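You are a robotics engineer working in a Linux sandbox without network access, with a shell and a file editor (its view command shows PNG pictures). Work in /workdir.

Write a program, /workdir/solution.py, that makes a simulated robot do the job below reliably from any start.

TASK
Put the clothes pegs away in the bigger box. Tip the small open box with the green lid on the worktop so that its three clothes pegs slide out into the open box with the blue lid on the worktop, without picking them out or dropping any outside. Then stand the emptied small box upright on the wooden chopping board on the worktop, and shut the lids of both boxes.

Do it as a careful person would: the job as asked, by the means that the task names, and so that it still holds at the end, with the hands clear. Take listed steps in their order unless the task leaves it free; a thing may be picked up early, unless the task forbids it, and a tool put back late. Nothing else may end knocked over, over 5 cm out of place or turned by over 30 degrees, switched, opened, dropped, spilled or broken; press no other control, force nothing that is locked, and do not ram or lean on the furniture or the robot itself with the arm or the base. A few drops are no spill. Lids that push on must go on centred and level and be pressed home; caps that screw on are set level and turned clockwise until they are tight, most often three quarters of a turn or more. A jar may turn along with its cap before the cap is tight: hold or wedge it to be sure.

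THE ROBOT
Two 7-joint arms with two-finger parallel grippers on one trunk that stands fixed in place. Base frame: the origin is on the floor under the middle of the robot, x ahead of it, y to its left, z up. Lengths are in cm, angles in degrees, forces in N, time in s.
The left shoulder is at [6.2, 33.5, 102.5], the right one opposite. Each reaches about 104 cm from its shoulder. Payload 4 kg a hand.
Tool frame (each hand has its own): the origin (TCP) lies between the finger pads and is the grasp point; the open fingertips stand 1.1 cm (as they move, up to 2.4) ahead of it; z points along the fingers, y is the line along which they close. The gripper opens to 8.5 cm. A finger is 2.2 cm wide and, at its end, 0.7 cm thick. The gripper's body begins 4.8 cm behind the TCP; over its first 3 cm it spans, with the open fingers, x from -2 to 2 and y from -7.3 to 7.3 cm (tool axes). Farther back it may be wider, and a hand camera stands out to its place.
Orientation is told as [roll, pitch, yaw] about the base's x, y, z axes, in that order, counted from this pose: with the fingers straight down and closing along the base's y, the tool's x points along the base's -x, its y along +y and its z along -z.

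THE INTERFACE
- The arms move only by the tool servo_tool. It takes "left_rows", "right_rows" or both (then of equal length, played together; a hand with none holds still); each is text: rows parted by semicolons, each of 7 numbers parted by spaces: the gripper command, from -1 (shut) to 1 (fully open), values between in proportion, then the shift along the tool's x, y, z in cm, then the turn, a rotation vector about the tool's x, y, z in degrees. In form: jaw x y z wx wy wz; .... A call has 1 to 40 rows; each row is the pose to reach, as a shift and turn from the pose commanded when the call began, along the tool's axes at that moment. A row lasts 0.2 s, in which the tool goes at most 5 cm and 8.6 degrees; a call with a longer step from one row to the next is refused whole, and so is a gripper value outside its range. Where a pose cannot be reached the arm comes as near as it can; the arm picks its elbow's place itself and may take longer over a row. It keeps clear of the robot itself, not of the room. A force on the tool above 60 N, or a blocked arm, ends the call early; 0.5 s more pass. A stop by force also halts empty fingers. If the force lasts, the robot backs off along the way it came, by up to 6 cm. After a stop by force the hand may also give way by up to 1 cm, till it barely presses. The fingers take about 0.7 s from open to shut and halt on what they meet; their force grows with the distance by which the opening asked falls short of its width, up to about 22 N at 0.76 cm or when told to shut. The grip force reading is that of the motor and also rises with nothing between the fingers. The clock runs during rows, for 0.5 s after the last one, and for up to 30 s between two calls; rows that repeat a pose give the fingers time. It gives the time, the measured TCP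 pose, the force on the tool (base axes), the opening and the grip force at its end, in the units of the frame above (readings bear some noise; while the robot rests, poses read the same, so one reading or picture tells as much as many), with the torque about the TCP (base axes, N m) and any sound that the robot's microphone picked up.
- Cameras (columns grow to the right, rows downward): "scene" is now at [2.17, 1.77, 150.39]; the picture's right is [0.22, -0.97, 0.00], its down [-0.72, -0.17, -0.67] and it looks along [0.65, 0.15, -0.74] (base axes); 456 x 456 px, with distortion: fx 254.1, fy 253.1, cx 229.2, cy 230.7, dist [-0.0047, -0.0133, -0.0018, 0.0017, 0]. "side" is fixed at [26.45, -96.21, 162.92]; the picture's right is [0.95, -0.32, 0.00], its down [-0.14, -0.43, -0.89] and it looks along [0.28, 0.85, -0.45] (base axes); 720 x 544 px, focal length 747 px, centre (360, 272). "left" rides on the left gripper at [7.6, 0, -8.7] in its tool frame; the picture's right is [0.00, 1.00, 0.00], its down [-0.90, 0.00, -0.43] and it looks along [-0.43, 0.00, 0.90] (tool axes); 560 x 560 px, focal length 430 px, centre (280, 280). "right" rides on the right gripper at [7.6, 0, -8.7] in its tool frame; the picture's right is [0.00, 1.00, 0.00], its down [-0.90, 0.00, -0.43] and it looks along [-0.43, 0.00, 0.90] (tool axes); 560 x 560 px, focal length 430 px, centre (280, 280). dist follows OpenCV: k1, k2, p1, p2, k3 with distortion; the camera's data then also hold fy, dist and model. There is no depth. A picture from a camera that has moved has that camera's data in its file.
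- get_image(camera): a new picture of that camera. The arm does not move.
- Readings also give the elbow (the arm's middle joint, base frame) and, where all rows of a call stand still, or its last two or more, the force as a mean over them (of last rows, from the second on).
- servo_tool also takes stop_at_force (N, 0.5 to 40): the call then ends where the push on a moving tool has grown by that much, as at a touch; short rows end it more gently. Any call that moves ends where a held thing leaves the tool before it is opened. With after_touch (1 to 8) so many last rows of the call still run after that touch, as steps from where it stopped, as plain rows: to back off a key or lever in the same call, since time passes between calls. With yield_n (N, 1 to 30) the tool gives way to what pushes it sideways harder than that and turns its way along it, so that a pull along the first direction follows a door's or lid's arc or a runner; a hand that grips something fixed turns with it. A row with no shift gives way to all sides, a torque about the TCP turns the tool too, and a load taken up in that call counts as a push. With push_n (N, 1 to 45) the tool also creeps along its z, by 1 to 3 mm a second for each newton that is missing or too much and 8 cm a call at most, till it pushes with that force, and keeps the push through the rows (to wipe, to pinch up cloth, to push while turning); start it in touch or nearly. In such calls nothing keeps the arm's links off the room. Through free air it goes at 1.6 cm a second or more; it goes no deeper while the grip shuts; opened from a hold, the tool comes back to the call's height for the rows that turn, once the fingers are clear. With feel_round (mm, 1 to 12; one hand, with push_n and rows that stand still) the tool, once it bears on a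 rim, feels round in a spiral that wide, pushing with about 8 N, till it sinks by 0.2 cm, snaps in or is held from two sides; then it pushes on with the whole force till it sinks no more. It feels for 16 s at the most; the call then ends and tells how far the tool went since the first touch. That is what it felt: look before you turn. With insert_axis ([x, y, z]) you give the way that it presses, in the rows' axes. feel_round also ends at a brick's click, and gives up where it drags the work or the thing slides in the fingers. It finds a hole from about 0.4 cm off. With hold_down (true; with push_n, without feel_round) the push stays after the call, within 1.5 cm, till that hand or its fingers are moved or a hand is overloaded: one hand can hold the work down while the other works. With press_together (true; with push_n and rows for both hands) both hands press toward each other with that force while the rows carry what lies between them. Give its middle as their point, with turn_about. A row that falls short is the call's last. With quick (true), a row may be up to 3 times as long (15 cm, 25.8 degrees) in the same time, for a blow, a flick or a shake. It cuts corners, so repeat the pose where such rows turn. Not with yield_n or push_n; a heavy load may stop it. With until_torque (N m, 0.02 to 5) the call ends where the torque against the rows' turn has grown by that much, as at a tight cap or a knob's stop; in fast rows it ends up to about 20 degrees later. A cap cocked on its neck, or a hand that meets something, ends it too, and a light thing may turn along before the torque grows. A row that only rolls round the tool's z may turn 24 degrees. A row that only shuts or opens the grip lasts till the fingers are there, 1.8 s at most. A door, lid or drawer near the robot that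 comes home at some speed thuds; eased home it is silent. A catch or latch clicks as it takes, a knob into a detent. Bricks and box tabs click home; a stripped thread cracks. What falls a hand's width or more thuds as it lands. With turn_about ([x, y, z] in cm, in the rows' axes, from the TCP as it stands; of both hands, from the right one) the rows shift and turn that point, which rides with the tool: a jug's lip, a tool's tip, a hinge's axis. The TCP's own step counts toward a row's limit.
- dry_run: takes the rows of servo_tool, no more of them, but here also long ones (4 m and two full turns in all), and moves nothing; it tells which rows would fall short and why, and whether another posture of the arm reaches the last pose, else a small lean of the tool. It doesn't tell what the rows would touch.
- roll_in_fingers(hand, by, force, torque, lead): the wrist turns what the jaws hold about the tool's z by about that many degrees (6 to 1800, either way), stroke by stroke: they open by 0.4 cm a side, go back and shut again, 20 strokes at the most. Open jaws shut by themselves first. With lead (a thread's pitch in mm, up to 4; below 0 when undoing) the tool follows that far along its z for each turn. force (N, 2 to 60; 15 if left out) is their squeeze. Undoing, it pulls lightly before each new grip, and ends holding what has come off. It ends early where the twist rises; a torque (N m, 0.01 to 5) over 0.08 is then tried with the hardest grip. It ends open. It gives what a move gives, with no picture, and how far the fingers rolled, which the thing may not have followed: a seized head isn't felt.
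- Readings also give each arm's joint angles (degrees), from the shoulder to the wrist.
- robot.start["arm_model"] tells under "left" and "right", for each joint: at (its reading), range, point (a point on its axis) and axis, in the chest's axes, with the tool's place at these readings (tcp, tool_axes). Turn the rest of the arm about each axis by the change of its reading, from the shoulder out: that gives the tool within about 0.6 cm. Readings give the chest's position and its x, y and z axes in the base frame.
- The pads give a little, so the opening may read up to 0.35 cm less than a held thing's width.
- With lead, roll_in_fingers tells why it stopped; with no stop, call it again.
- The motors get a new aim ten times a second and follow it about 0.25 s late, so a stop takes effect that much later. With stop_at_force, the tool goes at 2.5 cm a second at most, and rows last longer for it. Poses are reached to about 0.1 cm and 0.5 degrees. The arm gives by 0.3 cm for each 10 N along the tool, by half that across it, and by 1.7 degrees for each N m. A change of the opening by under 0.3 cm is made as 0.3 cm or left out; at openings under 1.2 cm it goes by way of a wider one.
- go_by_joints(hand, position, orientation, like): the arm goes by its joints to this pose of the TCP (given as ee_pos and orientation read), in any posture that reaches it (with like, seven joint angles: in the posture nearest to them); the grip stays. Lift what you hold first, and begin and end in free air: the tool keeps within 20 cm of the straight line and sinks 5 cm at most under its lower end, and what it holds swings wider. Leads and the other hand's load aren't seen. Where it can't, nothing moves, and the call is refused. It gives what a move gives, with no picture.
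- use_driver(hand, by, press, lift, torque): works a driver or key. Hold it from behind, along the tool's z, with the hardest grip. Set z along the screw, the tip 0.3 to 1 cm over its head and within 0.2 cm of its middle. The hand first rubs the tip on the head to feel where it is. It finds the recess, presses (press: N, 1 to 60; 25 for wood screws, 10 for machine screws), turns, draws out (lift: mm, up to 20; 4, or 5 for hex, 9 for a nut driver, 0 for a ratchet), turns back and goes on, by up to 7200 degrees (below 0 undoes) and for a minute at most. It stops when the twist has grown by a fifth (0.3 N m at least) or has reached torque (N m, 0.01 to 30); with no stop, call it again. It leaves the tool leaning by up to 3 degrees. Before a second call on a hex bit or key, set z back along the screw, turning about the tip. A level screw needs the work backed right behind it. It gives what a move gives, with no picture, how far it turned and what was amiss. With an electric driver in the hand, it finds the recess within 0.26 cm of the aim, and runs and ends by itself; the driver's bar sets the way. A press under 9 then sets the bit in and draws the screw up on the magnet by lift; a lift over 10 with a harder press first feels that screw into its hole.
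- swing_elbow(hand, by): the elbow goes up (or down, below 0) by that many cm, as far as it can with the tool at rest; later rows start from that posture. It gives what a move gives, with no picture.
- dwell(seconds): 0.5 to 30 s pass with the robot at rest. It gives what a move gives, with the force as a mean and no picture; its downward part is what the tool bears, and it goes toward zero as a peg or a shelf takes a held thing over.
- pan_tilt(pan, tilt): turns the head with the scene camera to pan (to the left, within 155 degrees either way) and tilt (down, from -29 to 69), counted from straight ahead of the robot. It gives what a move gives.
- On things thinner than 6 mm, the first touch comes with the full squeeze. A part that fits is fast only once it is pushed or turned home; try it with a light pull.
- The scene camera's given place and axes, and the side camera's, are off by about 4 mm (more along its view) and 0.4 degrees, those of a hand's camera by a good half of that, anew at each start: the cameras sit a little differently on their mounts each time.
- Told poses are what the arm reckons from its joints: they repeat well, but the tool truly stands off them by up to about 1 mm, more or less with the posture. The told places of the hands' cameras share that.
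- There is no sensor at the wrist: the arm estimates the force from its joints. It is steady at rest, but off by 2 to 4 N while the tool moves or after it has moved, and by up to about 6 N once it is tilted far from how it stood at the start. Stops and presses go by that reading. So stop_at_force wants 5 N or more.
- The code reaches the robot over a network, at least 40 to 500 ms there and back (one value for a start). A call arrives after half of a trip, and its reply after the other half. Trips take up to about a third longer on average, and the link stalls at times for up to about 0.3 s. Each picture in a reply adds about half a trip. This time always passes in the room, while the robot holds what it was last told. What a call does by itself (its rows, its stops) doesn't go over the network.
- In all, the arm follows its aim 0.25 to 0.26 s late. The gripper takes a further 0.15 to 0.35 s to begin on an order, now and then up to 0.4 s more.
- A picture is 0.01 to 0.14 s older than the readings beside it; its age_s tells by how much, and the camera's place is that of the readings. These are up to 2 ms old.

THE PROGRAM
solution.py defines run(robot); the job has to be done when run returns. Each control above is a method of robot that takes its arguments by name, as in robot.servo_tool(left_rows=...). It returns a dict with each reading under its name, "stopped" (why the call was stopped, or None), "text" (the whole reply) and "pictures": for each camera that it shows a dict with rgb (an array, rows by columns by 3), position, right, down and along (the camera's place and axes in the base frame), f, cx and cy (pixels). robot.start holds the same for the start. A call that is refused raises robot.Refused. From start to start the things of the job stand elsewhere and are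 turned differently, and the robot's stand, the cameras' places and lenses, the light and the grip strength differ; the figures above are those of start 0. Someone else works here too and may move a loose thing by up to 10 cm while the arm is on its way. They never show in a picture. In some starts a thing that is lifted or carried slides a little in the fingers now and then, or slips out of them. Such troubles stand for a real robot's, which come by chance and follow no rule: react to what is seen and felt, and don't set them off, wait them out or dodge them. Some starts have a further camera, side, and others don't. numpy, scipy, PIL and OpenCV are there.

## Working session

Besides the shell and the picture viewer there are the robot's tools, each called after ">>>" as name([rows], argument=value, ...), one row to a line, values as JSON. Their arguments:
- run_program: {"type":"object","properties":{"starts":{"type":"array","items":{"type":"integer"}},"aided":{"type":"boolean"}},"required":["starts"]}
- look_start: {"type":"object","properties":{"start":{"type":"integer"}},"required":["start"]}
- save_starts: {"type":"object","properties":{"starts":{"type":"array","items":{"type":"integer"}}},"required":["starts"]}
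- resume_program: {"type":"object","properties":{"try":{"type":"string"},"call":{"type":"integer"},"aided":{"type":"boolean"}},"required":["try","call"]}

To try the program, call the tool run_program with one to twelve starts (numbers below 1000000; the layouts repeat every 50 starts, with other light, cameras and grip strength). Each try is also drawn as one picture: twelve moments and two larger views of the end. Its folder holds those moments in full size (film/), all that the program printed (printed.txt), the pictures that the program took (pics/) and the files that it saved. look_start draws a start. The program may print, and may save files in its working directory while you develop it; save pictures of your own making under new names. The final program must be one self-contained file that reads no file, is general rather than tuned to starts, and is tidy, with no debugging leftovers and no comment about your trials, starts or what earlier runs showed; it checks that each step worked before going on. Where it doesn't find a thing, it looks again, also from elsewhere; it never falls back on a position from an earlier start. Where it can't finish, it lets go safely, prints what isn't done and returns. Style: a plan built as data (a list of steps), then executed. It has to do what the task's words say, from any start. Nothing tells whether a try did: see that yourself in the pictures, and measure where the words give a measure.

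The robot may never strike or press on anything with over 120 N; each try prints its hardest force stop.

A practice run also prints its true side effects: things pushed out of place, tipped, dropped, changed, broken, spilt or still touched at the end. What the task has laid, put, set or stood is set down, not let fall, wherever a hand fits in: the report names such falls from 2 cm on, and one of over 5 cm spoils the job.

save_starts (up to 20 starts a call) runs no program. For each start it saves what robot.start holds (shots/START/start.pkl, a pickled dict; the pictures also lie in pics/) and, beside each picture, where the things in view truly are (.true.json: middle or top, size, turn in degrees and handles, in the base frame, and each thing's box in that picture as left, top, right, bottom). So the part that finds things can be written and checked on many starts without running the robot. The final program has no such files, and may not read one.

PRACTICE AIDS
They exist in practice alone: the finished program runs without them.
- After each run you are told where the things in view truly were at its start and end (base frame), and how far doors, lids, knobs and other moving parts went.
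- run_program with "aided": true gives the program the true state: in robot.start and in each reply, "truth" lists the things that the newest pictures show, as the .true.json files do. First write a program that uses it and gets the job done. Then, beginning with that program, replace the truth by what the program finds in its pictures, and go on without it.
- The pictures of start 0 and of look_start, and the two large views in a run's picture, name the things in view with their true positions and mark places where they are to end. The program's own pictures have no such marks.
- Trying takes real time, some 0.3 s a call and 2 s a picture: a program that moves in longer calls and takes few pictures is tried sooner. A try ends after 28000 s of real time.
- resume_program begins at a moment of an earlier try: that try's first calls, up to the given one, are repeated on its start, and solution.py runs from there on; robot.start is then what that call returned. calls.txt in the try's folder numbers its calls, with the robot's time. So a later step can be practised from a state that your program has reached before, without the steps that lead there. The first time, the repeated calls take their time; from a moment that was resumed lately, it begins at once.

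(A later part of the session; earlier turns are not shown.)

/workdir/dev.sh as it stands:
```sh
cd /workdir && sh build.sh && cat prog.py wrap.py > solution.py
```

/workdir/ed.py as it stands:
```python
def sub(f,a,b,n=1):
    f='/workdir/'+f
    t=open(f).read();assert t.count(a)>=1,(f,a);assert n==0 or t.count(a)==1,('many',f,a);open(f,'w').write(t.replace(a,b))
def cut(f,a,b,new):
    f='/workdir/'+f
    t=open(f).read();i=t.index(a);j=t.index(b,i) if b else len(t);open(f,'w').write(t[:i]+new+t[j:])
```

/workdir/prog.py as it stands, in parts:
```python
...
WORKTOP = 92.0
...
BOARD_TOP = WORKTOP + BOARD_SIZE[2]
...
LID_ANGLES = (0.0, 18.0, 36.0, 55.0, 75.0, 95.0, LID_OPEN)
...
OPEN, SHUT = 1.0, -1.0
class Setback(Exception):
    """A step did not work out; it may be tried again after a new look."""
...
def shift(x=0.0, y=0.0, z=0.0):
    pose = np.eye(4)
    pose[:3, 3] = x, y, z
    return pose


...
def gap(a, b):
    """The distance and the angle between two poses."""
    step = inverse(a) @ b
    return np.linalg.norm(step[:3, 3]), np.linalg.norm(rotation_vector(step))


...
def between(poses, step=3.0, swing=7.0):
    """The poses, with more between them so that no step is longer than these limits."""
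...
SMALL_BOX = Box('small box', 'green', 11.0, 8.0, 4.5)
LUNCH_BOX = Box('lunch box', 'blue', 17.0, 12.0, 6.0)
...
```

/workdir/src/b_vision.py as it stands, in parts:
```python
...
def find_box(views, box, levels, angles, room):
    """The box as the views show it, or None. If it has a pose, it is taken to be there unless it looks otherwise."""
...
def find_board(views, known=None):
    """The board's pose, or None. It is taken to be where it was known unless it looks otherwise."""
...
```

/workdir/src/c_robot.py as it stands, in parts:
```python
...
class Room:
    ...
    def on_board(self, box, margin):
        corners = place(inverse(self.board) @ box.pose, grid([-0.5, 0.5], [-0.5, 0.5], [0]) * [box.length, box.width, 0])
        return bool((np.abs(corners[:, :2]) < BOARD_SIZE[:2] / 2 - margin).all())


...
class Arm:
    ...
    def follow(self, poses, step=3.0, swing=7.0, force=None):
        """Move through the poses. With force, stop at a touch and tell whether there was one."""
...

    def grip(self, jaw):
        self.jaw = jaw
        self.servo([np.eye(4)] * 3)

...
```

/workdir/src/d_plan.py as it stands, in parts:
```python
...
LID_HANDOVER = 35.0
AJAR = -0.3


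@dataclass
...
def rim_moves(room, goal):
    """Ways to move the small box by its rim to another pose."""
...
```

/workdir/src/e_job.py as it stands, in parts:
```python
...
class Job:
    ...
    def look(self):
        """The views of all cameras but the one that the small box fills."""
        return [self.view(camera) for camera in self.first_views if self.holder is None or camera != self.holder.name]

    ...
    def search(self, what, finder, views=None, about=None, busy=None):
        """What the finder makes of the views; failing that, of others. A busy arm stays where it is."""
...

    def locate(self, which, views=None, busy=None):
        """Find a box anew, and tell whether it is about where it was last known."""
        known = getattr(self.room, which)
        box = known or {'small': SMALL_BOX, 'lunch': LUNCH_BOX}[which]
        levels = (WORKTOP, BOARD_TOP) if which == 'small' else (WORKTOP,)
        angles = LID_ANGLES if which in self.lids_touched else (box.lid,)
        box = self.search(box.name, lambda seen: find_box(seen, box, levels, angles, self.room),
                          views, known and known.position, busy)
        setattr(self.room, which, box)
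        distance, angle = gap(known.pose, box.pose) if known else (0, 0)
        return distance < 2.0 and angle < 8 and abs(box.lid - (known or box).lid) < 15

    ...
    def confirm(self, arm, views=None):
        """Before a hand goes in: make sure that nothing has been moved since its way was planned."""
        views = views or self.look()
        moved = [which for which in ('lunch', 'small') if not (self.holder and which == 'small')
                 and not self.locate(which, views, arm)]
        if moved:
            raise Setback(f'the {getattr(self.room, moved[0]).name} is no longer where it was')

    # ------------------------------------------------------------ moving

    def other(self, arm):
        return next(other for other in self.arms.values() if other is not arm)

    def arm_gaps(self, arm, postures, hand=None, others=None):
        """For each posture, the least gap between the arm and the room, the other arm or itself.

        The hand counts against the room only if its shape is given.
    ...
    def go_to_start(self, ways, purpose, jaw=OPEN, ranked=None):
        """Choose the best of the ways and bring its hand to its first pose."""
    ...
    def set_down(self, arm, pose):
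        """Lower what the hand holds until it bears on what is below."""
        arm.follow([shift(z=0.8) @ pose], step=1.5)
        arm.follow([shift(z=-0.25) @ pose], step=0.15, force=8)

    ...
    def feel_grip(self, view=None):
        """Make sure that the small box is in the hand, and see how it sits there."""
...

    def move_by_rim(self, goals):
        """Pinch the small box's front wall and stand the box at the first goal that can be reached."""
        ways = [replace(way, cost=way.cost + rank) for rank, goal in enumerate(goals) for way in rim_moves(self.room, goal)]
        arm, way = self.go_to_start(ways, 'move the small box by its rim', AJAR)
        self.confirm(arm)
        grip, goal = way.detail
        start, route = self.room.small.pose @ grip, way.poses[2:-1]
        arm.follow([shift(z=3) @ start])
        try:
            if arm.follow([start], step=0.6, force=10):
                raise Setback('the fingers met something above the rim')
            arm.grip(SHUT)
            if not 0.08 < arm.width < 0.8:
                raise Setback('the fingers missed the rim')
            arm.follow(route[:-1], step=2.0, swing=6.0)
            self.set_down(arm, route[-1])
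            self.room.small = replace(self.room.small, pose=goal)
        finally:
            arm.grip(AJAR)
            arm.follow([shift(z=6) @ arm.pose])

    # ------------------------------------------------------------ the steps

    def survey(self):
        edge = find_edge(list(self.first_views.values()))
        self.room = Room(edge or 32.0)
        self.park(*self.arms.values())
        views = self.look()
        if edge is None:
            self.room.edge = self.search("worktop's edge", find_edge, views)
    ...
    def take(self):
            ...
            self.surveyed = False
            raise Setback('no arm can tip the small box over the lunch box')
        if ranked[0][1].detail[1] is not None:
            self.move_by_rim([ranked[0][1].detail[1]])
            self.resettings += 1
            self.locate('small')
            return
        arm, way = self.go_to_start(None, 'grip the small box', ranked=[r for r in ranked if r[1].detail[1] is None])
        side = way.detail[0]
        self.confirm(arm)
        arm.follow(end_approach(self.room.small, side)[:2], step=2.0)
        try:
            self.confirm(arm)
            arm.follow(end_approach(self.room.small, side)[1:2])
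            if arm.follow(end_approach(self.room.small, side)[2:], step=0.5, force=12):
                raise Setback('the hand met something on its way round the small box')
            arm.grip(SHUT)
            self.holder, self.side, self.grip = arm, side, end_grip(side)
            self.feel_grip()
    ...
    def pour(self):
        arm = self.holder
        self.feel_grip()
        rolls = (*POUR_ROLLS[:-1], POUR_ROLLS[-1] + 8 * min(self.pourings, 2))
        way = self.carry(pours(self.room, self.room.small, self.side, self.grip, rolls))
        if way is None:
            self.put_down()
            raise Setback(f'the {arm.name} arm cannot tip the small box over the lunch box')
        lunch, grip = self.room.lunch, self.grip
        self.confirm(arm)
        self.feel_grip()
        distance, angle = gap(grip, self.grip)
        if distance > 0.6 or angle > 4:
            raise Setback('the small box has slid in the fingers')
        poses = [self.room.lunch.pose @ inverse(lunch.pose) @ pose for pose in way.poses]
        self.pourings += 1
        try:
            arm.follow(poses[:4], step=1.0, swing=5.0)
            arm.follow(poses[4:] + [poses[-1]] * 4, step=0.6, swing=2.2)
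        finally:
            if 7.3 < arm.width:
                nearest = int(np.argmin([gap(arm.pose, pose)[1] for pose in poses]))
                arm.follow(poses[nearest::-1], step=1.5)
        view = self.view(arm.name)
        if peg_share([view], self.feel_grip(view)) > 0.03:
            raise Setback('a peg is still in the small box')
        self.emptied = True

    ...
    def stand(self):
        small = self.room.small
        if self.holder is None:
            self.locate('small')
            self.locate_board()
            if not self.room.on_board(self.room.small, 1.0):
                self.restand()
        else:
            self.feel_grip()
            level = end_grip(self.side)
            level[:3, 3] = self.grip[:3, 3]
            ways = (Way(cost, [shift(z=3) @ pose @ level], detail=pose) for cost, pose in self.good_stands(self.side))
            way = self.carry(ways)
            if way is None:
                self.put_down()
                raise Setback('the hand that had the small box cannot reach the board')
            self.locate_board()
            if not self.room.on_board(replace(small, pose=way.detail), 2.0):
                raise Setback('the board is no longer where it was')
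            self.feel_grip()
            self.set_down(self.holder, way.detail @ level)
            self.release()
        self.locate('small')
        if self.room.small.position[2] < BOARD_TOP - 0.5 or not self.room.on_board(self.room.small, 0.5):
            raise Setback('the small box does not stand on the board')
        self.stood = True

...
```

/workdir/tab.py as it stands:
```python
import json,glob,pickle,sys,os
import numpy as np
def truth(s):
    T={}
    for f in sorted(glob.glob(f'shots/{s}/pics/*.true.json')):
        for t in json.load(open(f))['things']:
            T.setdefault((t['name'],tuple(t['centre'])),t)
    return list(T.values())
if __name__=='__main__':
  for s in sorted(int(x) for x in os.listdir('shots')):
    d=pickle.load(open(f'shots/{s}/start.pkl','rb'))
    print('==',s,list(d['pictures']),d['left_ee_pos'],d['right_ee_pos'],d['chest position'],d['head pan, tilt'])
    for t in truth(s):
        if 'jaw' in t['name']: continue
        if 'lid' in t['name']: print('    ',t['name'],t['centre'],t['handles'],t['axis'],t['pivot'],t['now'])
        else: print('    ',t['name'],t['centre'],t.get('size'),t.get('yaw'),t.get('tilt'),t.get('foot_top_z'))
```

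```bash
cd /workdir; python3 - <<'E'
from ed import *
cut('src/e_job.py','    def locate(self, which','    # ------------------------------------------------------------ moving','''    def find(self, which, views):
        box = getattr(self.room, which) or {'small': SMALL_BOX, 'lunch': LUNCH_BOX}[which]
        levels = (WORKTOP, BOARD_TOP) if which == 'small' else (WORKTOP,)
        return find_box(views, box, levels, LID_ANGLES if which in self.lids_touched else (box.lid,), self.room)

    def note(self, which, box):
        """Keep a box's new place, and tell whether it is about where it was last known."""
        known = getattr(self.room, which) or box
        setattr(self.room, which, box)
        distance, angle = gap(known.pose, box.pose)
        return distance < 2.0 and angle < 8 and abs(box.lid - known.lid) < 15

    def locate(self, which, views=None, busy=None):
        known = getattr(self.room, which)
        return self.note(which, self.search(f'{which} box', lambda seen: self.find(which, seen), views,
                                            known and known.position, busy))

    def locate_board(self, views=None):
        known = self.room.board
        self.room.board = self.search('chopping board', lambda seen: find_board(seen, known), views,
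                                      None if known is None else known[:3, 3])

    def confirm(self, arm, which):
        """Before a hand goes for a box: make sure that neither box has been moved since the way was planned."""
        views, other = self.look(), 'lunch' if which == 'small' else 'small'
        in_place = {which: self.locate(which, views, arm)}
        if not (other == 'small' and self.holder) and (box := self.find(other, views)):
            in_place[other] = self.note(other, box)
        for name, unmoved in in_place.items():
            if not unmoved:
                raise Setback(f'the {name} box is no longer where it was')

''')
sub('src/c_robot.py','''    def grip(self, jaw):
''','''    def retrace(self, poses, **pace):
        """Go back through the poses, from the nearest one to the first."""
        nearest = int(np.argmin([np.dot(gap(self.pose, pose), (1, 0.2)) for pose in poses]))
        self.follow(poses[nearest::-1], **pace)

    def grip(self, jaw):
''')
cut('src/e_job.py','    def move_by_rim','    # ------------------------------------------------------------ the steps','''    def move_by_rim(self, goals):
        """Pinch a wall of the small box and stand the box at the first goal that can be reached."""
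        ways = [replace(way, cost=way.cost + rank) for rank, goal in enumerate(goals) for way in rim_moves(self.room, goal)]
        arm, way = self.go_to_start(ways, 'move the small box by its rim', AJAR)
        self.confirm(arm, 'small')
        grip, goal = way.detail
        start = self.room.small.pose @ grip
        route = between([shift(z=1) @ start, *way.poses[2:-2], shift(z=1) @ goal @ grip], 2.0, 6.0)
        arm.follow([shift(z=3) @ start])
        try:
            if arm.follow([start], step=0.6, force=10):
                raise Setback('the fingers met something above the rim')
            arm.grip(SHUT)
            if not RIM_WIDTHS[0] < arm.width < RIM_WIDTHS[1]:
                raise Setback('the fingers missed the rim')
            try:
                arm.follow(route)
            except Setback:
                if arm.width > RIM_WIDTHS[0]:
                    arm.retrace(route)
                    self.set_down(arm, start)
                raise
            self.set_down(arm, goal @ grip)
            self.room.small = replace(self.room.small, pose=goal)
        finally:
            arm.grip(AJAR)
            arm.follow([shift(z=6) @ arm.pose])

''')
sub('src/d_plan.py','AJAR = -0.3\n','AJAR = -0.3\nRIM_WIDTHS = (0.08, 0.8)\n')
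sub('src/e_job.py','''        side = way.detail[0]
        self.confirm(arm)
''','''        side = way.detail[0]
        self.confirm(arm, 'small')
''')
sub('src/e_job.py','''            self.confirm(arm)
            arm.follow(end''','''            self.confirm(arm, 'small')
            arm.follow(end''')
sub('src/e_job.py','''        self.confirm(arm)
        self.feel_grip()''','''        self.confirm(arm, 'lunch')
        self.feel_grip()''')
sub('src/e_job.py','''        self.confirm(arm)
        poses = lid_pinch''','''        self.confirm(arm, 'small')
        poses = lid_pinch''')
sub('src/e_job.py','''        self.confirm(arm)
        box = getattr''','''        self.confirm(arm, which)
        box = getattr''')
sub('src/e_job.py','''                nearest = int(np.argmin([gap(arm.pose, pose)[1] for pose in poses]))
                arm.follow(poses[nearest::-1], step=1.5)
''','''                arm.retrace(poses, step=1.5)
''')
sub('src/e_job.py','''            self.locate_board()
            if not self.room.on_board(replace(small, pose=way.detail), 2.0):
''','''            board = find_board(self.look(), self.room.board)
            self.room.board = self.room.board if board is None else board
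            if not self.room.on_board(replace(small, pose=way.detail), 1.5):
''')
sub('src/e_job.py','''        if self.holder is None:
            self.locate('small')
            self.locate_board()
''','''        self.locate_board()
        if self.holder is None:
            self.locate('small')
''')
E
sh dev.sh; grep -n "confirm\|locate\|def \(look\|view\|find\)" mock.py | head -20
```

```text
35:        def view(s,c): return None
36:        def locate(s,w,views=None,busy=None):
39:        def locate_board(s,v=None): s.room.board=B
```

```bash
cd /workdir; cat mock.py
```

```text
import sys,pickle,time,prog
from prog import *
from tab import truth
np.set_printoptions(precision=1,suppress=True,linewidth=190)
class Ref(Exception):pass
class Mock:
    Refused=Ref
    def __init__(s,d):
        s.start=dict(d);s.st=dict(d);s.k={h:Arm(None,s.st,h) for h in HANDS};s.n=0;s.hops=0
    def put(s,h,q,pose):
        s.st[h+'_joint angles']=list(q);s.st[h+'_ee_pos']=list(pose[:3,3]);s.st[h+'_orientation']=list(Rotation.from_matrix((pose@POINT_DOWN)[:3,:3]).as_euler('xyz',degrees=True));s.st['stopped']=None;s.n+=1
        return dict(s.st)
    def go_by_joints(s,hand,position,orientation,like):
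        s.hops+=1;return s.put(hand,like,s.k[hand].chain(np.array(like))[0])
    def servo_tool(s,left_rows=None,right_rows=None,stop_at_force=None):
        h='left' if left_rows else 'right';a=s.k[h];p0=a.pose;q=a.joints;p=p0
        rows=[list(map(float,r.split())) for r in (left_rows or right_rows).split(';')]
        for r in rows:
            pp=p0@from_vectors(r[1:4],r[4:]);qq=a.solve(pp,q)
            if qq is None or a.slack(qq)<0: print('   mock: short',h,q);break
            q,p=qq,pp
        j=rows[-1][0];w=(j+1)*4.25
        if j==-1:
            if s.st[h+'_width']>8.4 and min(gap(s.job.room.small.pose@end_grip(sd),p)[0] for sd in (1,-1))<1: w=8.0
            elif 7<s.st[h+'_width']<8.4: w=8.0
            else: w=0.3
        s.st[h+'_width']=w
        o=s.put(h,q,p)
        if stop_at_force==9: o['stopped']='touch'
        return o
def play(d,S,L,B,E,verbose=True):
    log=[]
    class J(Job):
        def __init__(s,r): super().__init__(r);r.job=s
        def view(s,c): return None
        def locate(s,w,views=None,busy=None):
            if getattr(s.room,w) is None: setattr(s.room,w,{'small':replace(SMALL_BOX,pose=S),'lunch':replace(LUNCH_BOX,pose=L)}[w])
            return True
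        def locate_board(s,v=None): s.room.board=B
        def feel_grip(s,v=None): return replace(s.room.small,pose=s.holder.pose@inverse(s.grip))
        def go_to_start(s,ways,purpose,jaw=OPEN,ranked=None):
            t=time.time();h=s.robot.hops;arm,way=super().go_to_start(ways,purpose,jaw,ranked)
            z=way.poses[0][:3,2];log.append(f"{purpose.split()[0 if 'lid' not in purpose else -2]}:{arm.name[0]} c{way.cost:.1f} y{math.degrees(math.atan2(z[1],z[0])):.0f} p{-math.degrees(math.asin(max(-1,z[2]))):.0f} h{s.robot.hops-h}");return arm,way
        def carry(s,ways):
            way=super().carry(ways);purpose='' if way is None else 'lunch' if len(way.poses)>1 else 'board'
            if 'lunch' in purpose:
                lip=place(way.poses[5]@inverse(s.grip),LIP);sl=math.degrees(math.asin(abs((way.poses[5]@inverse(s.grip))[2,0])))
                log.append(f"POUR {way.detail} c{way.cost:.1f} z{lip[2]-92:.1f} s{sl:.0f}")
            elif 'board' in purpose: log.append(f"put {way.cost:.1f}")
            return way
    old=prog.Job;prog.Job=J;prog.peg_share=lambda *a:0;prog.find_edge=lambda v:E
    out=[];prog.print=lambda *a:out.append(a[0])
    r=Mock(d);t=time.time()
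    try: run(r)
    finally: prog.Job=old
    ok=out[-1].startswith('The pegs')
    return ok,f"{time.time()-t:.0f}s n{r.n} "+' | '.join(log)+('' if ok and len(out)==1 else '\n     '+'\n     '.join(dict.fromkeys(out)))
def layout(s):
    T={t['name']:t for t in truth(s)};P=lambda n:spot_pose([*T[n]['centre'][:2],92,T[n]['yaw']])
    return pickle.load(open(f'shots/{s}/start.pkl','rb')),P('snack box'),P('lunch box'),P('bamboo chopping board'),T['snack box']['centre'][0]-13.8
if __name__=='__main__':
    for s in map(int,sys.argv[1:]):
        ok,msg=play(*layout(s));print(s,msg,flush=True)
```

```bash
cd /workdir; python3 - <<'E'
from ed import *
sub('mock.py',"        def locate_board(s,v=None): s.room.board=B\n","        def locate_board(s,v=None): s.room.board=B\n        def find(s,w,v): return None\n")
sub('mock.py',"prog.peg_share=lambda *a:0;","prog.peg_share=lambda *a:0;prog.find_board=lambda *a:None;")
E
python3 mock.py 0 5
```

```text
0 10s n57 grip:r c8.9 y0 p23 h5 | POUR (1, -20, 4, 2.8) c8.9 z15.4 s4 | put 0.0 | green:l c1.2 y-21 p52 h7 | green:l c0.0 y45 p62 h2 | blue:r c0.7 y30 p50 h2
5 76s n68 move:r c0.0 y180 p90 h3 | grip:r c4.7 y0 p23 h6 | POUR (1, 70, 4, 2.6) c4.7 z10.2 s4 | put 5.2 | green:r c0.9 y52 p40 h3 | green:r c0.0 y75 p62 h4 | blue:r c0.0 y75 p76 h2
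```

>>> run_program(starts=[10,11,12,13,14,15,16,17], aided=true)

```text
start 10: the program ran to its end; ended at 252 s after 155 calls; force stops 0; side effects: none; picture: runs/015_start10/film.png
truly, at the start (base frame, cm): snack box middle [47.0, 0.0, 94.2], turned 0.0 degrees; lunch box middle [45.8, -26.3, 95.0], turned 131.0 degrees; clothes peg middle [47.0, 2.0, 92.9], turned 0.0 degrees; clothes peg middle [47.0, 0.0, 92.9], turned 0.0 degrees; clothes peg middle [47.0, -2.0, 92.9], turned 0.0 degrees; bamboo chopping board middle [54.6, 37.0, 92.6], turned -105.0 degrees; snack box lid middle [47.0, 5.9, 100.4], turned to 115.0 degrees (shut 0.0, open 115.0); lunch box lid middle [39.2, -32.0, 103.7], turned to 115.0 degrees (shut 0.0, open 115.0); clothes peg jaw middle [47.0, 2.0, 93.8], turned to -0.0 degrees (shut 0.0, open 13.0); clothes peg jaw middle [47.0, 0.0, 93.8], turned to -0.0 degrees (shut 0.0, open 13.0); clothes peg jaw middle [47.0, -2.0, 93.8], turned to -0.0 degrees (shut 0.0, open 13.0); sticky note middle [58.9, -3.5, 150.5], turned -90.0 degrees
truly, at the end (base frame, cm): snack box middle [55.6, 37.2, 95.5], turned -120.0 degrees; lunch box middle [48.0, -23.5, 95.0], turned 128.0 degrees; clothes peg middle [50.4, -20.9, 93.5], turned 138.0 degrees; clothes peg middle [48.4, -21.5, 93.5], turned 127.0 degrees; bamboo chopping board middle [54.6, 37.0, 92.6], turned -105.0 degrees; snack box lid middle [55.5, 37.3, 98.1], turned to -0.0 degrees (shut 0.0, open 115.0); lunch box lid middle [48.1, -23.4, 98.3], turned to -0.0 degrees (shut 0.0, open 115.0); sticky note middle [58.9, -3.5, 150.5], turned -90.0 degrees; clothes peg jaw middle [50.4, -20.9, 92.6], turned to -0.0 degrees (shut 0.0, open 13.0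)
truly, parts that move: snack box lid turns from 0 (shut) to 115 (open) degrees: 115 at the start, -0 to 115 on the way, -0 at the end; lunch box lid turns from 0 (shut) to 115 (open) degrees: 115 at the start, -0 to 115 on the way, -0 at the end; clothes peg jaw turns from 0 (shut) to 13 (open) degrees: -0 at the start, -0 to -0 on the way, -0 at the end; clothes peg jaw turns from 0 (shut) to 13 (open) degrees: -0 at the start, -0 to -0 on the way, -0 at the end; clothes peg jaw turns from 0 (shut) to 13 (open) degrees: -0 at the start, -0 to -0 on the way, -0 at the end; food box cupboard drawer slides from 0 (shut) to 410 (open) mm: 0 at the start, 0 to 0 on the way, 0 at the end; bowl cupboard drawer slides from 0 (shut) to 410 (open) mm: 0 at the start, 0 to 0 on the way, 0 at the end; clothes peg jaw turns from 0 (shut) to 13 (open) degrees: -0 at the start, -0 to -0 on the way, -0 at the end
shut the small box: the lunch box is no longer where it was
The pegs are in the lunch box, the small box stands on the board and both lids are shut.
time 249.1 calls 155

start 11: the program ran to its end; ended at 305 s after 145 calls; force stops 0; side effects: none; picture: runs/015_start11/film.png
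truly, at the start (base frame, cm): snack box middle [47.0, 0.0, 94.2], turned 0.0 degrees; lunch box middle [70.4, -20.9, 95.0], turned -170.0 degrees; clothes peg middle [47.0, 2.0, 92.9], turned 0.0 degrees; clothes peg middle [47.0, 0.0, 92.9], turned 0.0 degrees; clothes peg middle [47.0, -2.0, 92.9], turned 0.0 degrees; bamboo chopping board middle [46.8, 31.0, 92.6], turned -97.0 degrees; snack box lid middle [47.0, 5.9, 100.4], turned to 115.0 degrees (shut 0.0, open 115.0); lunch box lid middle [71.9, -29.5, 103.7], turned to 115.0 degrees (shut 0.0, open 115.0); clothes peg jaw middle [47.0, 2.0, 93.8], turned to -0.0 degrees (shut 0.0, open 13.0); clothes peg jaw middle [47.0, 0.0, 93.8], turned to -0.0 degrees (shut 0.0, open 13.0); clothes peg jaw middle [47.0, -2.0, 93.8], turned to -0.0 degrees (shut 0.0, open 13.0); sticky note middle [58.9, -3.5, 150.5], turned -90.0 degrees
truly, at the end (base frame, cm): snack box middle [46.5, 30.0, 95.5], turned -162.0 degrees; lunch box middle [70.4, -20.8, 95.0], turned -170.0 degrees; clothes peg middle [69.9, -16.6, 93.5], turned -171.0 degrees; clothes peg middle [69.7, -17.6, 93.5], turned -171.0 degrees; clothes peg middle [69.5, -19.0, 93.5], turned -173.0 degrees; bamboo chopping board middle [46.8, 31.0, 92.6], turned -97.0 degrees; snack box lid middle [46.5, 30.1, 98.1], turned to -0.0 degrees (shut 0.0, open 115.0); lunch box lid middle [70.4, -20.7, 98.3], turned to -0.0 degrees (shut 0.0, open 115.0); red checked tea towel middle [55.8, -63.2, 136.2], its own corners [[55.0, -58.6, 121.7], [54.4, -67.2, 120.7], [56.2, -68.0, 121.2], [55.8, -59.2, 120.5]], 6% lying open; sticky note middle [58.9, -3.5, 150.5], turned -90.0 degrees
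truly, parts that move: snack box lid turns from 0 (shut) to 115 (open) degrees: 115 at the start, -0 to 115 on the way, -0 at the end; lunch box lid turns from 0 (shut) to 115 (open) degrees: 115 at the start, -0 to 115 on the way, -0 at the end; clothes peg jaw turns from 0 (shut) to 13 (open) degrees: -0 at the start, -0 to -0 on the way, -0 at the end; clothes peg jaw turns from 0 (shut) to 13 (open) degrees: -0 at the start, -0 to -0 on the way, -0 at the end; clothes peg jaw turns from 0 (shut) to 13 (open) degrees: -0 at the start, -0 to -0 on the way, -0 at the end; lid turns from 0 (shut) to 82 (open) degrees: -0 at the start, -0 to -0 on the way, -0 at the end; bowl cupboard drawer slides from 0 (shut) to 410 (open) mm: 0 at the start, 0 to 0 on the way, 0 at the end; food box cupboard drawer slides from 0 (shut) to 410 (open) mm: 0 at the start, 0 to 0 on the way, 0 at the end
The pegs are in the lunch box, the small box stands on the board and both lids are shut.
time 299.6 calls 145

start 12: the program ran to its end; ended at 176 s after 94 calls; force stops 0; side effects: none; picture: runs/015_start12/film.png
truly, at the start (base frame, cm): snack box middle [47.0, 0.0, 94.2], turned 0.0 degrees; lunch box middle [46.6, -34.0, 95.0], turned -30.0 degrees; clothes peg middle [47.0, 2.0, 92.9], turned 0.0 degrees; clothes peg middle [47.0, 0.0, 92.9], turned 0.0 degrees; clothes peg middle [47.0, -2.0, 92.9], turned 0.0 degrees; bamboo chopping board middle [48.9, 44.5, 92.6], turned -5.0 degrees; snack box lid middle [47.0, 5.9, 100.4], turned to 115.0 degrees (shut 0.0, open 115.0); lunch box lid middle [51.0, -26.5, 103.7], turned to 115.0 degrees (shut 0.0, open 115.0); clothes peg jaw middle [47.0, 2.0, 93.8], turned to -0.0 degrees (shut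 0.0, open 13.0); clothes peg jaw middle [47.0, 0.0, 93.8], turned to -0.0 degrees (shut 0.0, open 13.0); clothes peg jaw middle [47.0, -2.0, 93.8], turned to -0.0 degrees (shut 0.0, open 13.0); sticky note middle [58.9, -3.5, 150.5], turned -90.0 degrees
truly, at the end (base frame, cm): snack box middle [53.6, -12.1, 94.2], turned 0.0 degrees; lunch box middle [46.6, -34.0, 95.0], turned -30.0 degrees; clothes peg middle [52.8, -38.0, 93.5], turned 56.0 degrees; clothes peg middle [51.3, -37.3, 93.5], turned 65.0 degrees; clothes peg middle [49.6, -36.6, 93.5], turned 60.0 degrees; bamboo chopping board middle [48.9, 44.5, 92.6], turned -5.0 degrees; snack box lid middle [53.6, -6.2, 100.4], turned to 115.0 degrees (shut 0.0, open 115.0); lunch box lid middle [51.0, -26.5, 103.7], turned to 115.0 degrees (shut 0.0, open 115.0); clothes peg jaw middle [49.6, -36.6, 92.6], turned to -0.0 degrees (shut 0.0, open 13.0); clothes peg jaw middle [51.3, -37.3, 92.6], turned to -0.0 degrees (shut 0.0, open 13.0); clothes peg jaw middle [52.8, -38.0, 92.6], turned to -0.0 degrees (shut 0.0, open 13.0); sticky note middle [58.9, -3.5, 150.5], turned -90.0 degrees
truly, parts that move: snack box lid turns from 0 (shut) to 115 (open) degrees: 115 at the start, 114.8 to 115 on the way, 115 at the end; lunch box lid turns from 0 (shut) to 115 (open) degrees: 115 at the start, 115 to 115 on the way, 115 at the end; clothes peg jaw turns from 0 (shut) to 13 (open) degrees: -0 at the start, -0 to -0 on the way, -0 at the end; clothes peg jaw turns from 0 (shut) to 13 (open) degrees: -0 at the start, -0 to -0 on the way, -0 at the end; clothes peg jaw turns from 0 (shut) to 13 (open) degrees: -0 at the start, -0 to -0 on the way, -0 at the end; bowl cupboard drawer slides from 0 (shut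) to 410 (open) mm: 0 at the start, 0 to 0 on the way, 0 at the end; food box cupboard drawer slides from 0 (shut) to 410 (open) mm: 0 at the start, 0 to 0 on the way, 0 at the end; clothes peg jaw turns from 0 (shut) to 13 (open) degrees: -0 at the start, -0 to -0 on the way, -0 at the end
stand the small box on the board: the hand that had the small box cannot reach the board
stand the small box on the board: no arm can move the small box by its rim
stand the small box on the board: no arm can move the small box by its rim
stand the small box on the board: no arm can move the small box by its rim
stand the small box on the board: no arm can move the small box by its rim
stand the small box on the board: no arm can move the small box by its rim
Not done: stand the small box on the board; shut the small box; shut the lunch box; take the hands away and check.
time 176.0 calls 94

start 13: the program ran to its end; ended at 202 s after 125 calls; force stops 0; side effects: none; picture: runs/015_start13/film.png
truly, at the start (base frame, cm): snack box middle [52.0, 0.0, 94.2], turned 0.0 degrees; lunch box middle [75.7, -16.8, 95.0], turned -121.0 degrees; clothes peg middle [52.0, 2.0, 92.9], turned 0.0 degrees; clothes peg middle [52.0, 0.0, 92.9], turned 0.0 degrees; clothes peg middle [52.0, -2.0, 92.9], turned 0.0 degrees; bamboo chopping board middle [57.5, 42.3, 92.6], turned -13.0 degrees; snack box lid middle [52.0, 5.9, 100.4], turned to 115.0 degrees (shut 0.0, open 115.0); lunch box lid middle [83.1, -21.3, 103.7], turned to 115.0 degrees (shut 0.0, open 115.0); clothes peg jaw middle [52.0, -2.0, 93.8], turned to -0.0 degrees (shut 0.0, open 13.0); clothes peg jaw middle [52.0, 2.0, 93.8], turned to -0.0 degrees (shut 0.0, open 13.0); clothes peg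 jaw middle [52.0, 0.0, 93.8], turned to -0.0 degrees (shut 0.0, open 13.0); sticky note middle [63.9, -3.5, 150.5], turned -90.0 degrees
truly, at the end (base frame, cm): snack box middle [56.7, 41.6, 95.5], turned 62.0 degrees; lunch box middle [75.7, -16.8, 95.0], turned -122.0 degrees; clothes peg middle [74.6, -16.5, 93.5], turned -26.0 degrees; clothes peg middle [74.9, -15.0, 93.5], turned -26.0 degrees; clothes peg middle [75.4, -13.4, 93.5], turned -26.0 degrees; bamboo chopping board middle [57.5, 42.3, 92.6], turned -13.0 degrees; snack box lid middle [56.8, 41.6, 98.1], turned to -0.0 degrees (shut 0.0, open 115.0); lunch box lid middle [75.5, -16.7, 98.3], turned to -0.0 degrees (shut 0.0, open 115.0); sticky note middle [63.9, -3.5, 150.5], turned -90.0 degrees
truly, parts that move: snack box lid turns from 0 (shut) to 115 (open) degrees: 115 at the start, -0 to 115 on the way, -0 at the end; lunch box lid turns from 0 (shut) to 115 (open) degrees: 115 at the start, -0 to 115 on the way, -0 at the end; clothes peg jaw turns from 0 (shut) to 13 (open) degrees: -0 at the start, -0 to -0 on the way, -0 at the end; clothes peg jaw turns from 0 (shut) to 13 (open) degrees: -0 at the start, -0 to -0 on the way, -0 at the end; clothes peg jaw turns from 0 (shut) to 13 (open) degrees: -0 at the start, -0 to -0 on the way, -0 at the end; lid turns from 0 (shut) to 82 (open) degrees: -0 at the start, -0 to -0 on the way, -0 at the end; bowl cupboard drawer slides from 0 (shut) to 410 (open) mm: 0 at the start, 0 to 0 on the way, 0 at the end; switch turns from 0 (shut) to 14 (open) degrees: 0 at the start, 0 to 0 on the way, 0 at the end
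The pegs are in the lunch box, the small box stands on the board and both lids are shut.
time 198.8 calls 125

start 14: the program ran to its end; ended at 216 s after 117 calls; force stops 0; side effects: none; picture: runs/015_start14/film.png
truly, at the start (base frame, cm): snack box middle [57.0, 5.0, 94.2], turned 0.0 degrees; lunch box middle [56.0, -33.3, 95.1], turned -155.0 degrees; clothes peg middle [57.0, 7.0, 92.9], turned 0.0 degrees; clothes peg middle [57.0, 5.0, 92.9], turned 0.0 degrees; clothes peg middle [57.0, 3.0, 92.9], turned 0.0 degrees; bamboo chopping board middle [62.6, 47.5, 92.6], turned 87.0 degrees; snack box lid middle [57.0, 10.9, 100.4], turned to 115.0 degrees (shut 0.0, open 115.0); lunch box lid middle [59.7, -41.1, 103.8], turned to 115.0 degrees (shut 0.0, open 115.0); clothes peg jaw middle [57.0, 7.0, 93.8], turned to -0.0 degrees (shut 0.0, open 13.0); clothes peg jaw middle [57.0, 5.0, 93.8], turned to -0.0 degrees (shut 0.0, open 13.0); clothes peg jaw middle [57.0, 3.0, 93.8], turned to -0.0 degrees (shut 0.0, open 13.0); sticky note middle [68.9, 1.5, 150.5], turned -90.0 degrees
truly, at the end (base frame, cm): snack box middle [63.1, 47.8, 95.5], turned 43.0 degrees; lunch box middle [55.7, -33.2, 95.1], turned -155.0 degrees; clothes peg middle [48.7, -36.1, 93.6], turned -66.0 degrees; clothes peg middle [49.9, -35.5, 93.6], turned -64.0 degrees; clothes peg middle [50.8, -35.0, 93.6], turned -63.0 degrees; bamboo chopping board middle [62.6, 47.5, 92.6], turned 87.0 degrees; snack box lid middle [63.2, 47.7, 98.1], turned to -0.0 degrees (shut 0.0, open 115.0); lunch box lid middle [55.6, -33.0, 98.4], turned to -0.0 degrees (shut 0.0, open 115.0); red checked tea towel middle [65.8, -58.2, 136.2], its own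 corners [[65.0, -53.6, 121.7], [64.4, -62.2, 120.7], [66.2, -63.0, 121.2], [65.8, -54.2, 120.5]], 6% lying open; clothes peg jaw middle [48.7, -36.1, 92.7], turned to -0.0 degrees (shut 0.0, open 13.0)
truly, parts that move: snack box lid turns from 0 (shut) to 115 (open) degrees: 115 at the start, -0 to 115 on the way, -0 at the end; lunch box lid turns from 0 (shut) to 115 (open) degrees: 115 at the start, -0 to 115 on the way, -0 at the end; clothes peg jaw turns from 0 (shut) to 13 (open) degrees: -0 at the start, -0 to -0 on the way, -0 at the end; clothes peg jaw turns from 0 (shut) to 13 (open) degrees: -0 at the start, -0 to -0 on the way, -0 at the end; clothes peg jaw turns from 0 (shut) to 13 (open) degrees: -0 at the start, -0 to -0 on the way, -0 at the end; food box cupboard drawer slides from 0 (shut) to 410 (open) mm: 0 at the start, 0 to 0 on the way, 0 at the end; bowl cupboard drawer slides from 0 (shut) to 410 (open) mm: 0 at the start, 0 to 0 on the way, 0 at the end; clothes peg jaw turns from 0 (shut) to 13 (open) degrees: -0 at the start, -0 to -0 on the way, -0 at the end
The pegs are in the lunch box, the small box stands on the board and both lids are shut.
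time 211.8 calls 117

start 15: the program ran to its end; ended at 292 s after 173 calls; force stops 0; side effects: none; picture: runs/015_start15/film.png
truly, at the start (base frame, cm): snack box middle [47.0, -5.0, 94.2], turned 0.0 degrees; lunch box middle [76.3, -24.1, 95.0], turned -33.0 degrees; clothes peg middle [47.0, -3.0, 92.9], turned 0.0 degrees; clothes peg middle [47.0, -5.0, 92.9], turned 0.0 degrees; clothes peg middle [47.0, -7.0, 92.9], turned 0.0 degrees; bamboo chopping board middle [51.1, 32.4, 92.6], turned -146.0 degrees; snack box lid middle [47.0, 0.9, 100.4], turned to 115.0 degrees (shut 0.0, open 115.0); lunch box lid middle [81.0, -16.8, 103.7], turned to 115.0 degrees (shut 0.0, open 115.0); clothes peg jaw middle [47.0, -3.0, 93.8], turned to -0.0 degrees (shut 0.0, open 13.0); clothes peg jaw middle [47.0, -5.0, 93.8], turned to -0.0 degrees (shut 0.0, open 13.0); clothes peg jaw middle [47.0, -7.0, 93.8], turned to -0.0 degrees (shut 0.0, open 13.0); sticky note middle [58.9, -8.5, 150.5], turned -90.0 degrees
truly, at the end (base frame, cm): snack box middle [52.2, 31.5, 95.5], turned 58.0 degrees; lunch box middle [76.3, -24.1, 95.0], turned -33.0 degrees; clothes peg middle [72.8, -27.8, 92.9], turned -33.0 degrees; clothes peg middle [74.7, -24.8, 93.5], turned -34.0 degrees; clothes peg middle [75.9, -23.6, 93.5], turned -37.0 degrees; bamboo chopping board middle [51.1, 32.4, 92.6], turned -146.0 degrees; snack box lid middle [52.3, 31.5, 98.1], turned to -0.0 degrees (shut 0.0, open 115.0); lunch box lid middle [81.0, -16.8, 103.7], turned to 115.0 degrees (shut 0.0, open 115.0); sticky note middle [58.9, -8.5, 150.5], turned -90.0 degrees
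truly, parts that move: snack box lid turns from 0 (shut) to 115 (open) degrees: 115 at the start, -0 to 115 on the way, -0 at the end; lunch box lid turns from 0 (shut) to 115 (open) degrees: 115 at the start, 115 to 115 on the way, 115 at the end; clothes peg jaw turns from 0 (shut) to 13 (open) degrees: -0 at the start, -0 to -0 on the way, -0 at the end; clothes peg jaw turns from 0 (shut) to 13 (open) degrees: -0 at the start, -0 to -0 on the way, -0 at the end; clothes peg jaw turns from 0 (shut) to 13 (open) degrees: -0 at the start, -0 to -0 on the way, -0 at the end; clothes peg jaw turns from 0 (shut) to 13 (open) degrees: -0 at the start, -0 to -0 on the way, -0 at the end; bowl cupboard drawer slides from 0 (shut) to 410 (open) mm: 0 at the start, 0 to 0 on the way, 0 at the end; front right hob knob turns from 0 (shut) to 240 (open) degrees: -0 at the start, -0 to -0 on the way, -0 at the end
tip the pegs into the lunch box: the lunch box is no longer where it was
shut the small box: the green lid has not shut
shut the small box: the green lid has not shut
shut the small box: the green lid has not shut
shut the small box: the green lid has not shut
shut the small box: the green lid has not shut
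shut the small box: the green lid has not shut
Not done: shut the small box; shut the lunch box; take the hands away and check.
time 289.7 calls 173

start 16: the program ran to its end; ended at 196 s after 126 calls; force stops 0; side effects: none; picture: runs/015_start16/film.png
truly, at the start (base frame, cm): snack box middle [57.0, 0.0, 94.2], turned 0.0 degrees; lunch box middle [54.0, -17.2, 95.0], turned 13.0 degrees; clothes peg middle [57.0, 2.0, 92.9], turned 0.0 degrees; clothes peg middle [57.0, 0.0, 92.9], turned 0.0 degrees; clothes peg middle [57.0, -2.0, 92.9], turned 0.0 degrees; bamboo chopping board middle [62.8, 27.9, 92.6], turned 89.0 degrees; snack box lid middle [57.0, 5.9, 100.4], turned to 115.0 degrees (shut 0.0, open 115.0); lunch box lid middle [52.0, -8.7, 103.7], turned to 115.0 degrees (shut 0.0, open 115.0); clothes peg jaw middle [57.0, 2.0, 93.8], turned to -0.0 degrees (shut 0.0, open 13.0); clothes peg jaw middle [57.0, 0.0, 93.8], turned to -0.0 degrees (shut 0.0, open 13.0); clothes peg jaw middle [57.0, -2.0, 93.8], turned to -0.0 degrees (shut 0.0, open 13.0); sticky note middle [68.9, -3.5, 150.5], turned -90.0 degrees
truly, at the end (base frame, cm): snack box middle [62.0, 26.8, 95.5], turned 30.0 degrees; lunch box middle [54.1, -17.3, 95.0], turned 13.0 degrees; clothes peg middle [53.1, -19.6, 93.5], turned 9.0 degrees; bamboo chopping board middle [62.8, 27.9, 92.6], turned 89.0 degrees; snack box lid middle [62.1, 26.7, 98.1], turned to -0.0 degrees (shut 0.0, open 115.0); lunch box lid middle [54.1, -17.5, 98.3], turned to -0.0 degrees (shut 0.0, open 115.0); red checked tea towel middle [65.8, -63.2, 136.2], its own corners [[65.0, -58.6, 121.7], [64.4, -67.2, 120.7], [66.2, -68.0, 121.2], [65.8, -59.2,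 120.5]], 6% lying open
truly, parts that move: snack box lid turns from 0 (shut) to 115 (open) degrees: 115 at the start, -0 to 115 on the way, -0 at the end; lunch box lid turns from 0 (shut) to 115 (open) degrees: 115 at the start, -0 to 115 on the way, -0 at the end; clothes peg jaw turns from 0 (shut) to 13 (open) degrees: -0 at the start, -0 to -0 on the way, -0 at the end; clothes peg jaw turns from 0 (shut) to 13 (open) degrees: -0 at the start, -0 to -0 on the way, -0 at the end; clothes peg jaw turns from 0 (shut) to 13 (open) degrees: -0 at the start, -0 to -0 on the way, -0 at the end; clothes peg jaw turns from 0 (shut) to 13 (open) degrees: -0 at the start, -0 to -0 on the way, -0 at the end; front right hob knob turns from 0 (shut) to 240 (open) degrees: -0 at the start, -0 to -0 on the way, -0 at the end; back right hob knob turns from 0 (shut) to 240 (open) degrees: -0 at the start, -0 to -0 on the way, -0 at the end
The pegs are in the lunch box, the small box stands on the board and both lids are shut.
time 193.8 calls 126

start 17: the program ran to its end; ended at 184 s after 128 calls; force stops 0; side effects: none; picture: runs/015_start17/film.png
truly, at the start (base frame, cm): snack box middle [47.0, 5.0, 94.2], turned 0.0 degrees; lunch box middle [39.5, -32.7, 95.2], turned 106.0 degrees; clothes peg middle [47.0, 7.0, 92.9], turned 0.0 degrees; clothes peg middle [47.0, 5.0, 92.9], turned 0.0 degrees; clothes peg middle [47.0, 3.0, 92.9], turned 0.0 degrees; bamboo chopping board middle [51.6, 46.8, 92.6], turned 170.0 degrees; snack box lid middle [47.0, 10.9, 100.4], turned to 115.0 degrees (shut 0.0, open 115.0); lunch box lid middle [31.0, -35.1, 103.7], turned to 115.0 degrees (shut 0.0, open 115.0); clothes peg jaw middle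 [47.0, 7.0, 93.8], turned to -0.0 degrees (shut 0.0, open 13.0); clothes peg jaw middle [47.0, 5.0, 93.8], turned to -0.0 degrees (shut 0.0, open 13.0); clothes peg jaw middle [47.0, 3.0, 93.8], turned to -0.0 degrees (shut 0.0, open 13.0); sticky note middle [59.0, 1.5, 150.5], turned -90.0 degrees
truly, at the end (base frame, cm): snack box middle [47.0, 5.0, 94.2], turned 0.0 degrees; lunch box middle [39.5, -32.7, 95.2], turned 106.0 degrees; clothes peg middle [47.0, 7.0, 92.9], turned 0.0 degrees; clothes peg middle [47.0, 5.0, 92.9], turned 0.0 degrees; clothes peg middle [47.0, 3.0, 92.9], turned 0.0 degrees; bamboo chopping board middle [51.6, 46.8, 92.6], turned 170.0 degrees; snack box lid middle [47.0, 10.9, 100.4], turned to 115.0 degrees (shut 0.0, open 115.0); lunch box lid middle [31.0, -35.1, 103.7], turned to 115.0 degrees (shut 0.0, open 115.0); red checked tea towel middle [55.8, -58.2, 136.2], its own corners [[55.0, -53.6, 121.7], [54.4, -62.2, 120.7], [56.2, -63.0, 121.2], [55.8, -54.2, 120.5]], 6% lying open; sticky note middle [59.0, 1.5, 150.5], turned -90.0 degrees
truly, parts that move: snack box lid turns from 0 (shut) to 115 (open) degrees: 115 at the start, 115 to 115 on the way, 115 at the end; lunch box lid turns from 0 (shut) to 115 (open) degrees: 115 at the start, 115 to 115 on the way, 115 at the end; clothes peg jaw turns from 0 (shut) to 13 (open) degrees: -0 at the start, -0 to -0 on the way, -0 at the end; clothes peg jaw turns from 0 (shut) to 13 (open) degrees: -0 at the start, -0 to -0 on the way, -0 at the end; clothes peg jaw turns from 0 (shut) to 13 (open) degrees: -0 at the start, -0 to -0 on the way, -0 at the end; bowl cupboard drawer slides from 0 (shut) to 410 (open) mm: 0 at the start, 0 to 0 on the way, 0 at the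 end; lid turns from 0 (shut) to 82 (open) degrees: -0 at the start, -0 to -0 on the way, -0 at the end; food box cupboard drawer slides from 0 (shut) to 410 (open) mm: 0 at the start, 0 to 0 on the way, 0 at the end
find the boxes and the board: the lunch box is not to be seen
find the boxes and the board: the lunch box is not to be seen
find the boxes and the board: the lunch box is not to be seen
Not done: find the boxes and the board; take the small box; tip the pegs into the lunch box; stand the small box on the board; shut the small box; shut the lunch box; take the hands away and check.
time 183.4 calls 128
```

```bash
cd /workdir; python3 summ.py 015 | cut -c1-700
```

```text
015_start10 move/rim:r c1.5 y180 p90 | grip/box:l c3.8 y30 p23 | lunch box c3.9 (-1, -50, 4, 3.1) | board c0.9 | reach/green lid:r c0.4 y69 p18 | reach/green lid:l c0.0 y-45 p62 | 
   !![117] SETBACK the lunch box is no longer where it was
   | reach/green lid:l c0.0 y-45 p62 | [125]click | reach/blue lid:r c0.0 y60 p62 | [145]click maxerr [0.4 0.2 1.3 2.7]
015_start11 move/rim:l c1.8 y-180 p90 | grip/box:r c4.3 y-0 p23 | lunch box c3.5 (-1, 10, 4, 3.2) | [58]grip[-0.5  0.  -0.5][-0.2  1.1 -0. ] | [60]thud | [62]grip[-0.4  0.  -0.6][-0.1  1.  -0. ] | [66]grip[-0.4  0.  -0.7][-0.1  1.  -0. ] | board c0.0 | [71]grip[-0.5  0.  -0.6][-0.1  1.5 -0. ] | reach/green lid:l c1.5 y73 p61 | 
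   ??[101] locate True small [46.6 31.1 93.5] -162.4 lid 33.1 ERR [0.1 1.1] -0.4 lid 3.9 tilt 0 2.0s
   | reach/green lid:l c0.0 y-45 p62 | [111]click | reach/blue lid:r c1.4 y-0 p50 | [132]click maxerr [0.5 1.1 0.7 3.9]
015_start12 grip/box:r c5.1 y0 p23 | lunch box c5.0 (1, 60, 4, 1.6) | board c1.3 | [46]dqNone | [49]dqNone | 
   !![49] SETBACK the hand that had the small box cannot reach the board
   | 
   !![57] SETBACK no arm can move the small box by its rim
   | 
   !![65] SETBACK no arm can move the small box by its rim
   | 
   !![73] SETBACK no arm can move the small box by its rim
   | 
   !![81] SETBACK no arm can move the small box by its rim
   | 
   !![89] SETBACK no arm can move the small box by its rim
   maxerr [0.2 0.3 0.6 0.6]
015_start13 grip/box:l c5.4 y0 p23 | lunch box c5.5 (1, -20, 4, 1.2) | board c0.9 | [48]grip[-0.4 -0.  -0.6][-1.   0.8 -0. ] | reach/green lid:r c0.4 y52 p18 | reach/green lid:l c0.0 y-60 p62 | [92]click | reach/blue lid:r c7.3 y30 p32 | [114]click maxerr [0.3 0.6 1.9 2.9]
015_start14 grip/box:r c6.4 y0 p23 | lunch box c6.1 (1, -70, 4, 1.2) | board c0.6 | reach/green lid:r c0.4 y36 p18 | reach/green lid:l c0.0 y-15 p62 | [83]click | reach/blue lid:r c1.9 y-0 p62 | [104]click maxerr [0.5 0.2 1.1 1.6]
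015_start15 
   ??[11] locate True lunch [ 79.5 -26.5 92. ] -34.1 lid 118.2 ERR [ 3.2 -2.4] -1.1 lid 3.2 tilt 0 0.4s
   | grip/box:l c5.4 y-0 p23 | [29]grip[-0.2 -0.  -0.8][0.5 1.9 0. ] | [30]grip[-0.2 -0.  -0.9][0.5 1.9 0. ] | lunch box c5.2 (1, -30, 4, 2.6) | [34]MOVED | 
   !![34] SETBACK the lunch box is no longer where it was
   | [35]grip[-0.2 -0.  -0.9][0.5 1.5 0. ] | lunch box c6.2 (1, -40, 12, 1.9) | [40]grip[-0.1 -0.  -1. ][0.5 1.5 0. ] | [44]grip[-0.2 -0.  -1. ][0.5 1.3 0. ] | [48]grip[-0.1 -0.  -1. ][0.6 1.4 0. ] | [49]dq15 | board c0.9 | [53]grip[-0.2 -0.  -0.8][0.4 1.4 0. ] | reach/green lid:r c0.4 y50 p18 | reach/green lid:l c0.0 y-60 p62 | [97]click | 
   !![103] SETBACK the green lid has not shut
   | reach/green lid:l c0.0 y-60 p62 | 
   !![117] SETBACK the green lid has not shut
   | reach/green lid:l c0.0 y-60 p62 | 
   !![131] SETBACK the green lid has not shut
   | reach/green lid:l c0.0 y-60 p62 | 
   !![145] SETBACK the green lid has not shut
   | reach/green lid:l c0.0 y-60 p62 | 
   !![159] SETBACK the green lid has not shut
   | reach/green lid:l c0.0 y-60 p62 | 
   !![173] SETBACK the green lid has not shut
   maxerr [3.2 2.4 1.4 3.2]
015_start16 grip/box:l c4.5 y-0 p23 | [28]grip[-0.4 -0.  -1. ][0.4 2.3 0. ] | [29]grip[-0.4 -0.  -1.1][0.5 2.1 0. ] | lunch box c3.5 (1, 10, 4, 2.9) | [34]grip[-0.5 -0.  -1.2][0.2 2.2 0. ] | [38]grip[-0.4 -0.  -1.3][0.3 1.9 0. ] | [42]grip[-0.4 -0.  -1.2][0.5 1.5 0. ] | board c0.3 | [47]grip[-0.4 -0.  -1.2][0.5 1.3 0. ] | reach/green lid:r c0.4 y20 p18 | reach/green lid:l c0.1 y-45 p62 | [92]click | reach/blue lid:l c0.1 y-75 p62 | [114]click maxerr [0.5 0.4 0.6 0.7]
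015_start17 
   !![46] SETBACK the lunch box is not to be seen
   | 
   !![87] SETBACK the lunch box is not to be seen
   | 
   !![128] SETBACK the lunch box is not to be seen
   maxerr 
```

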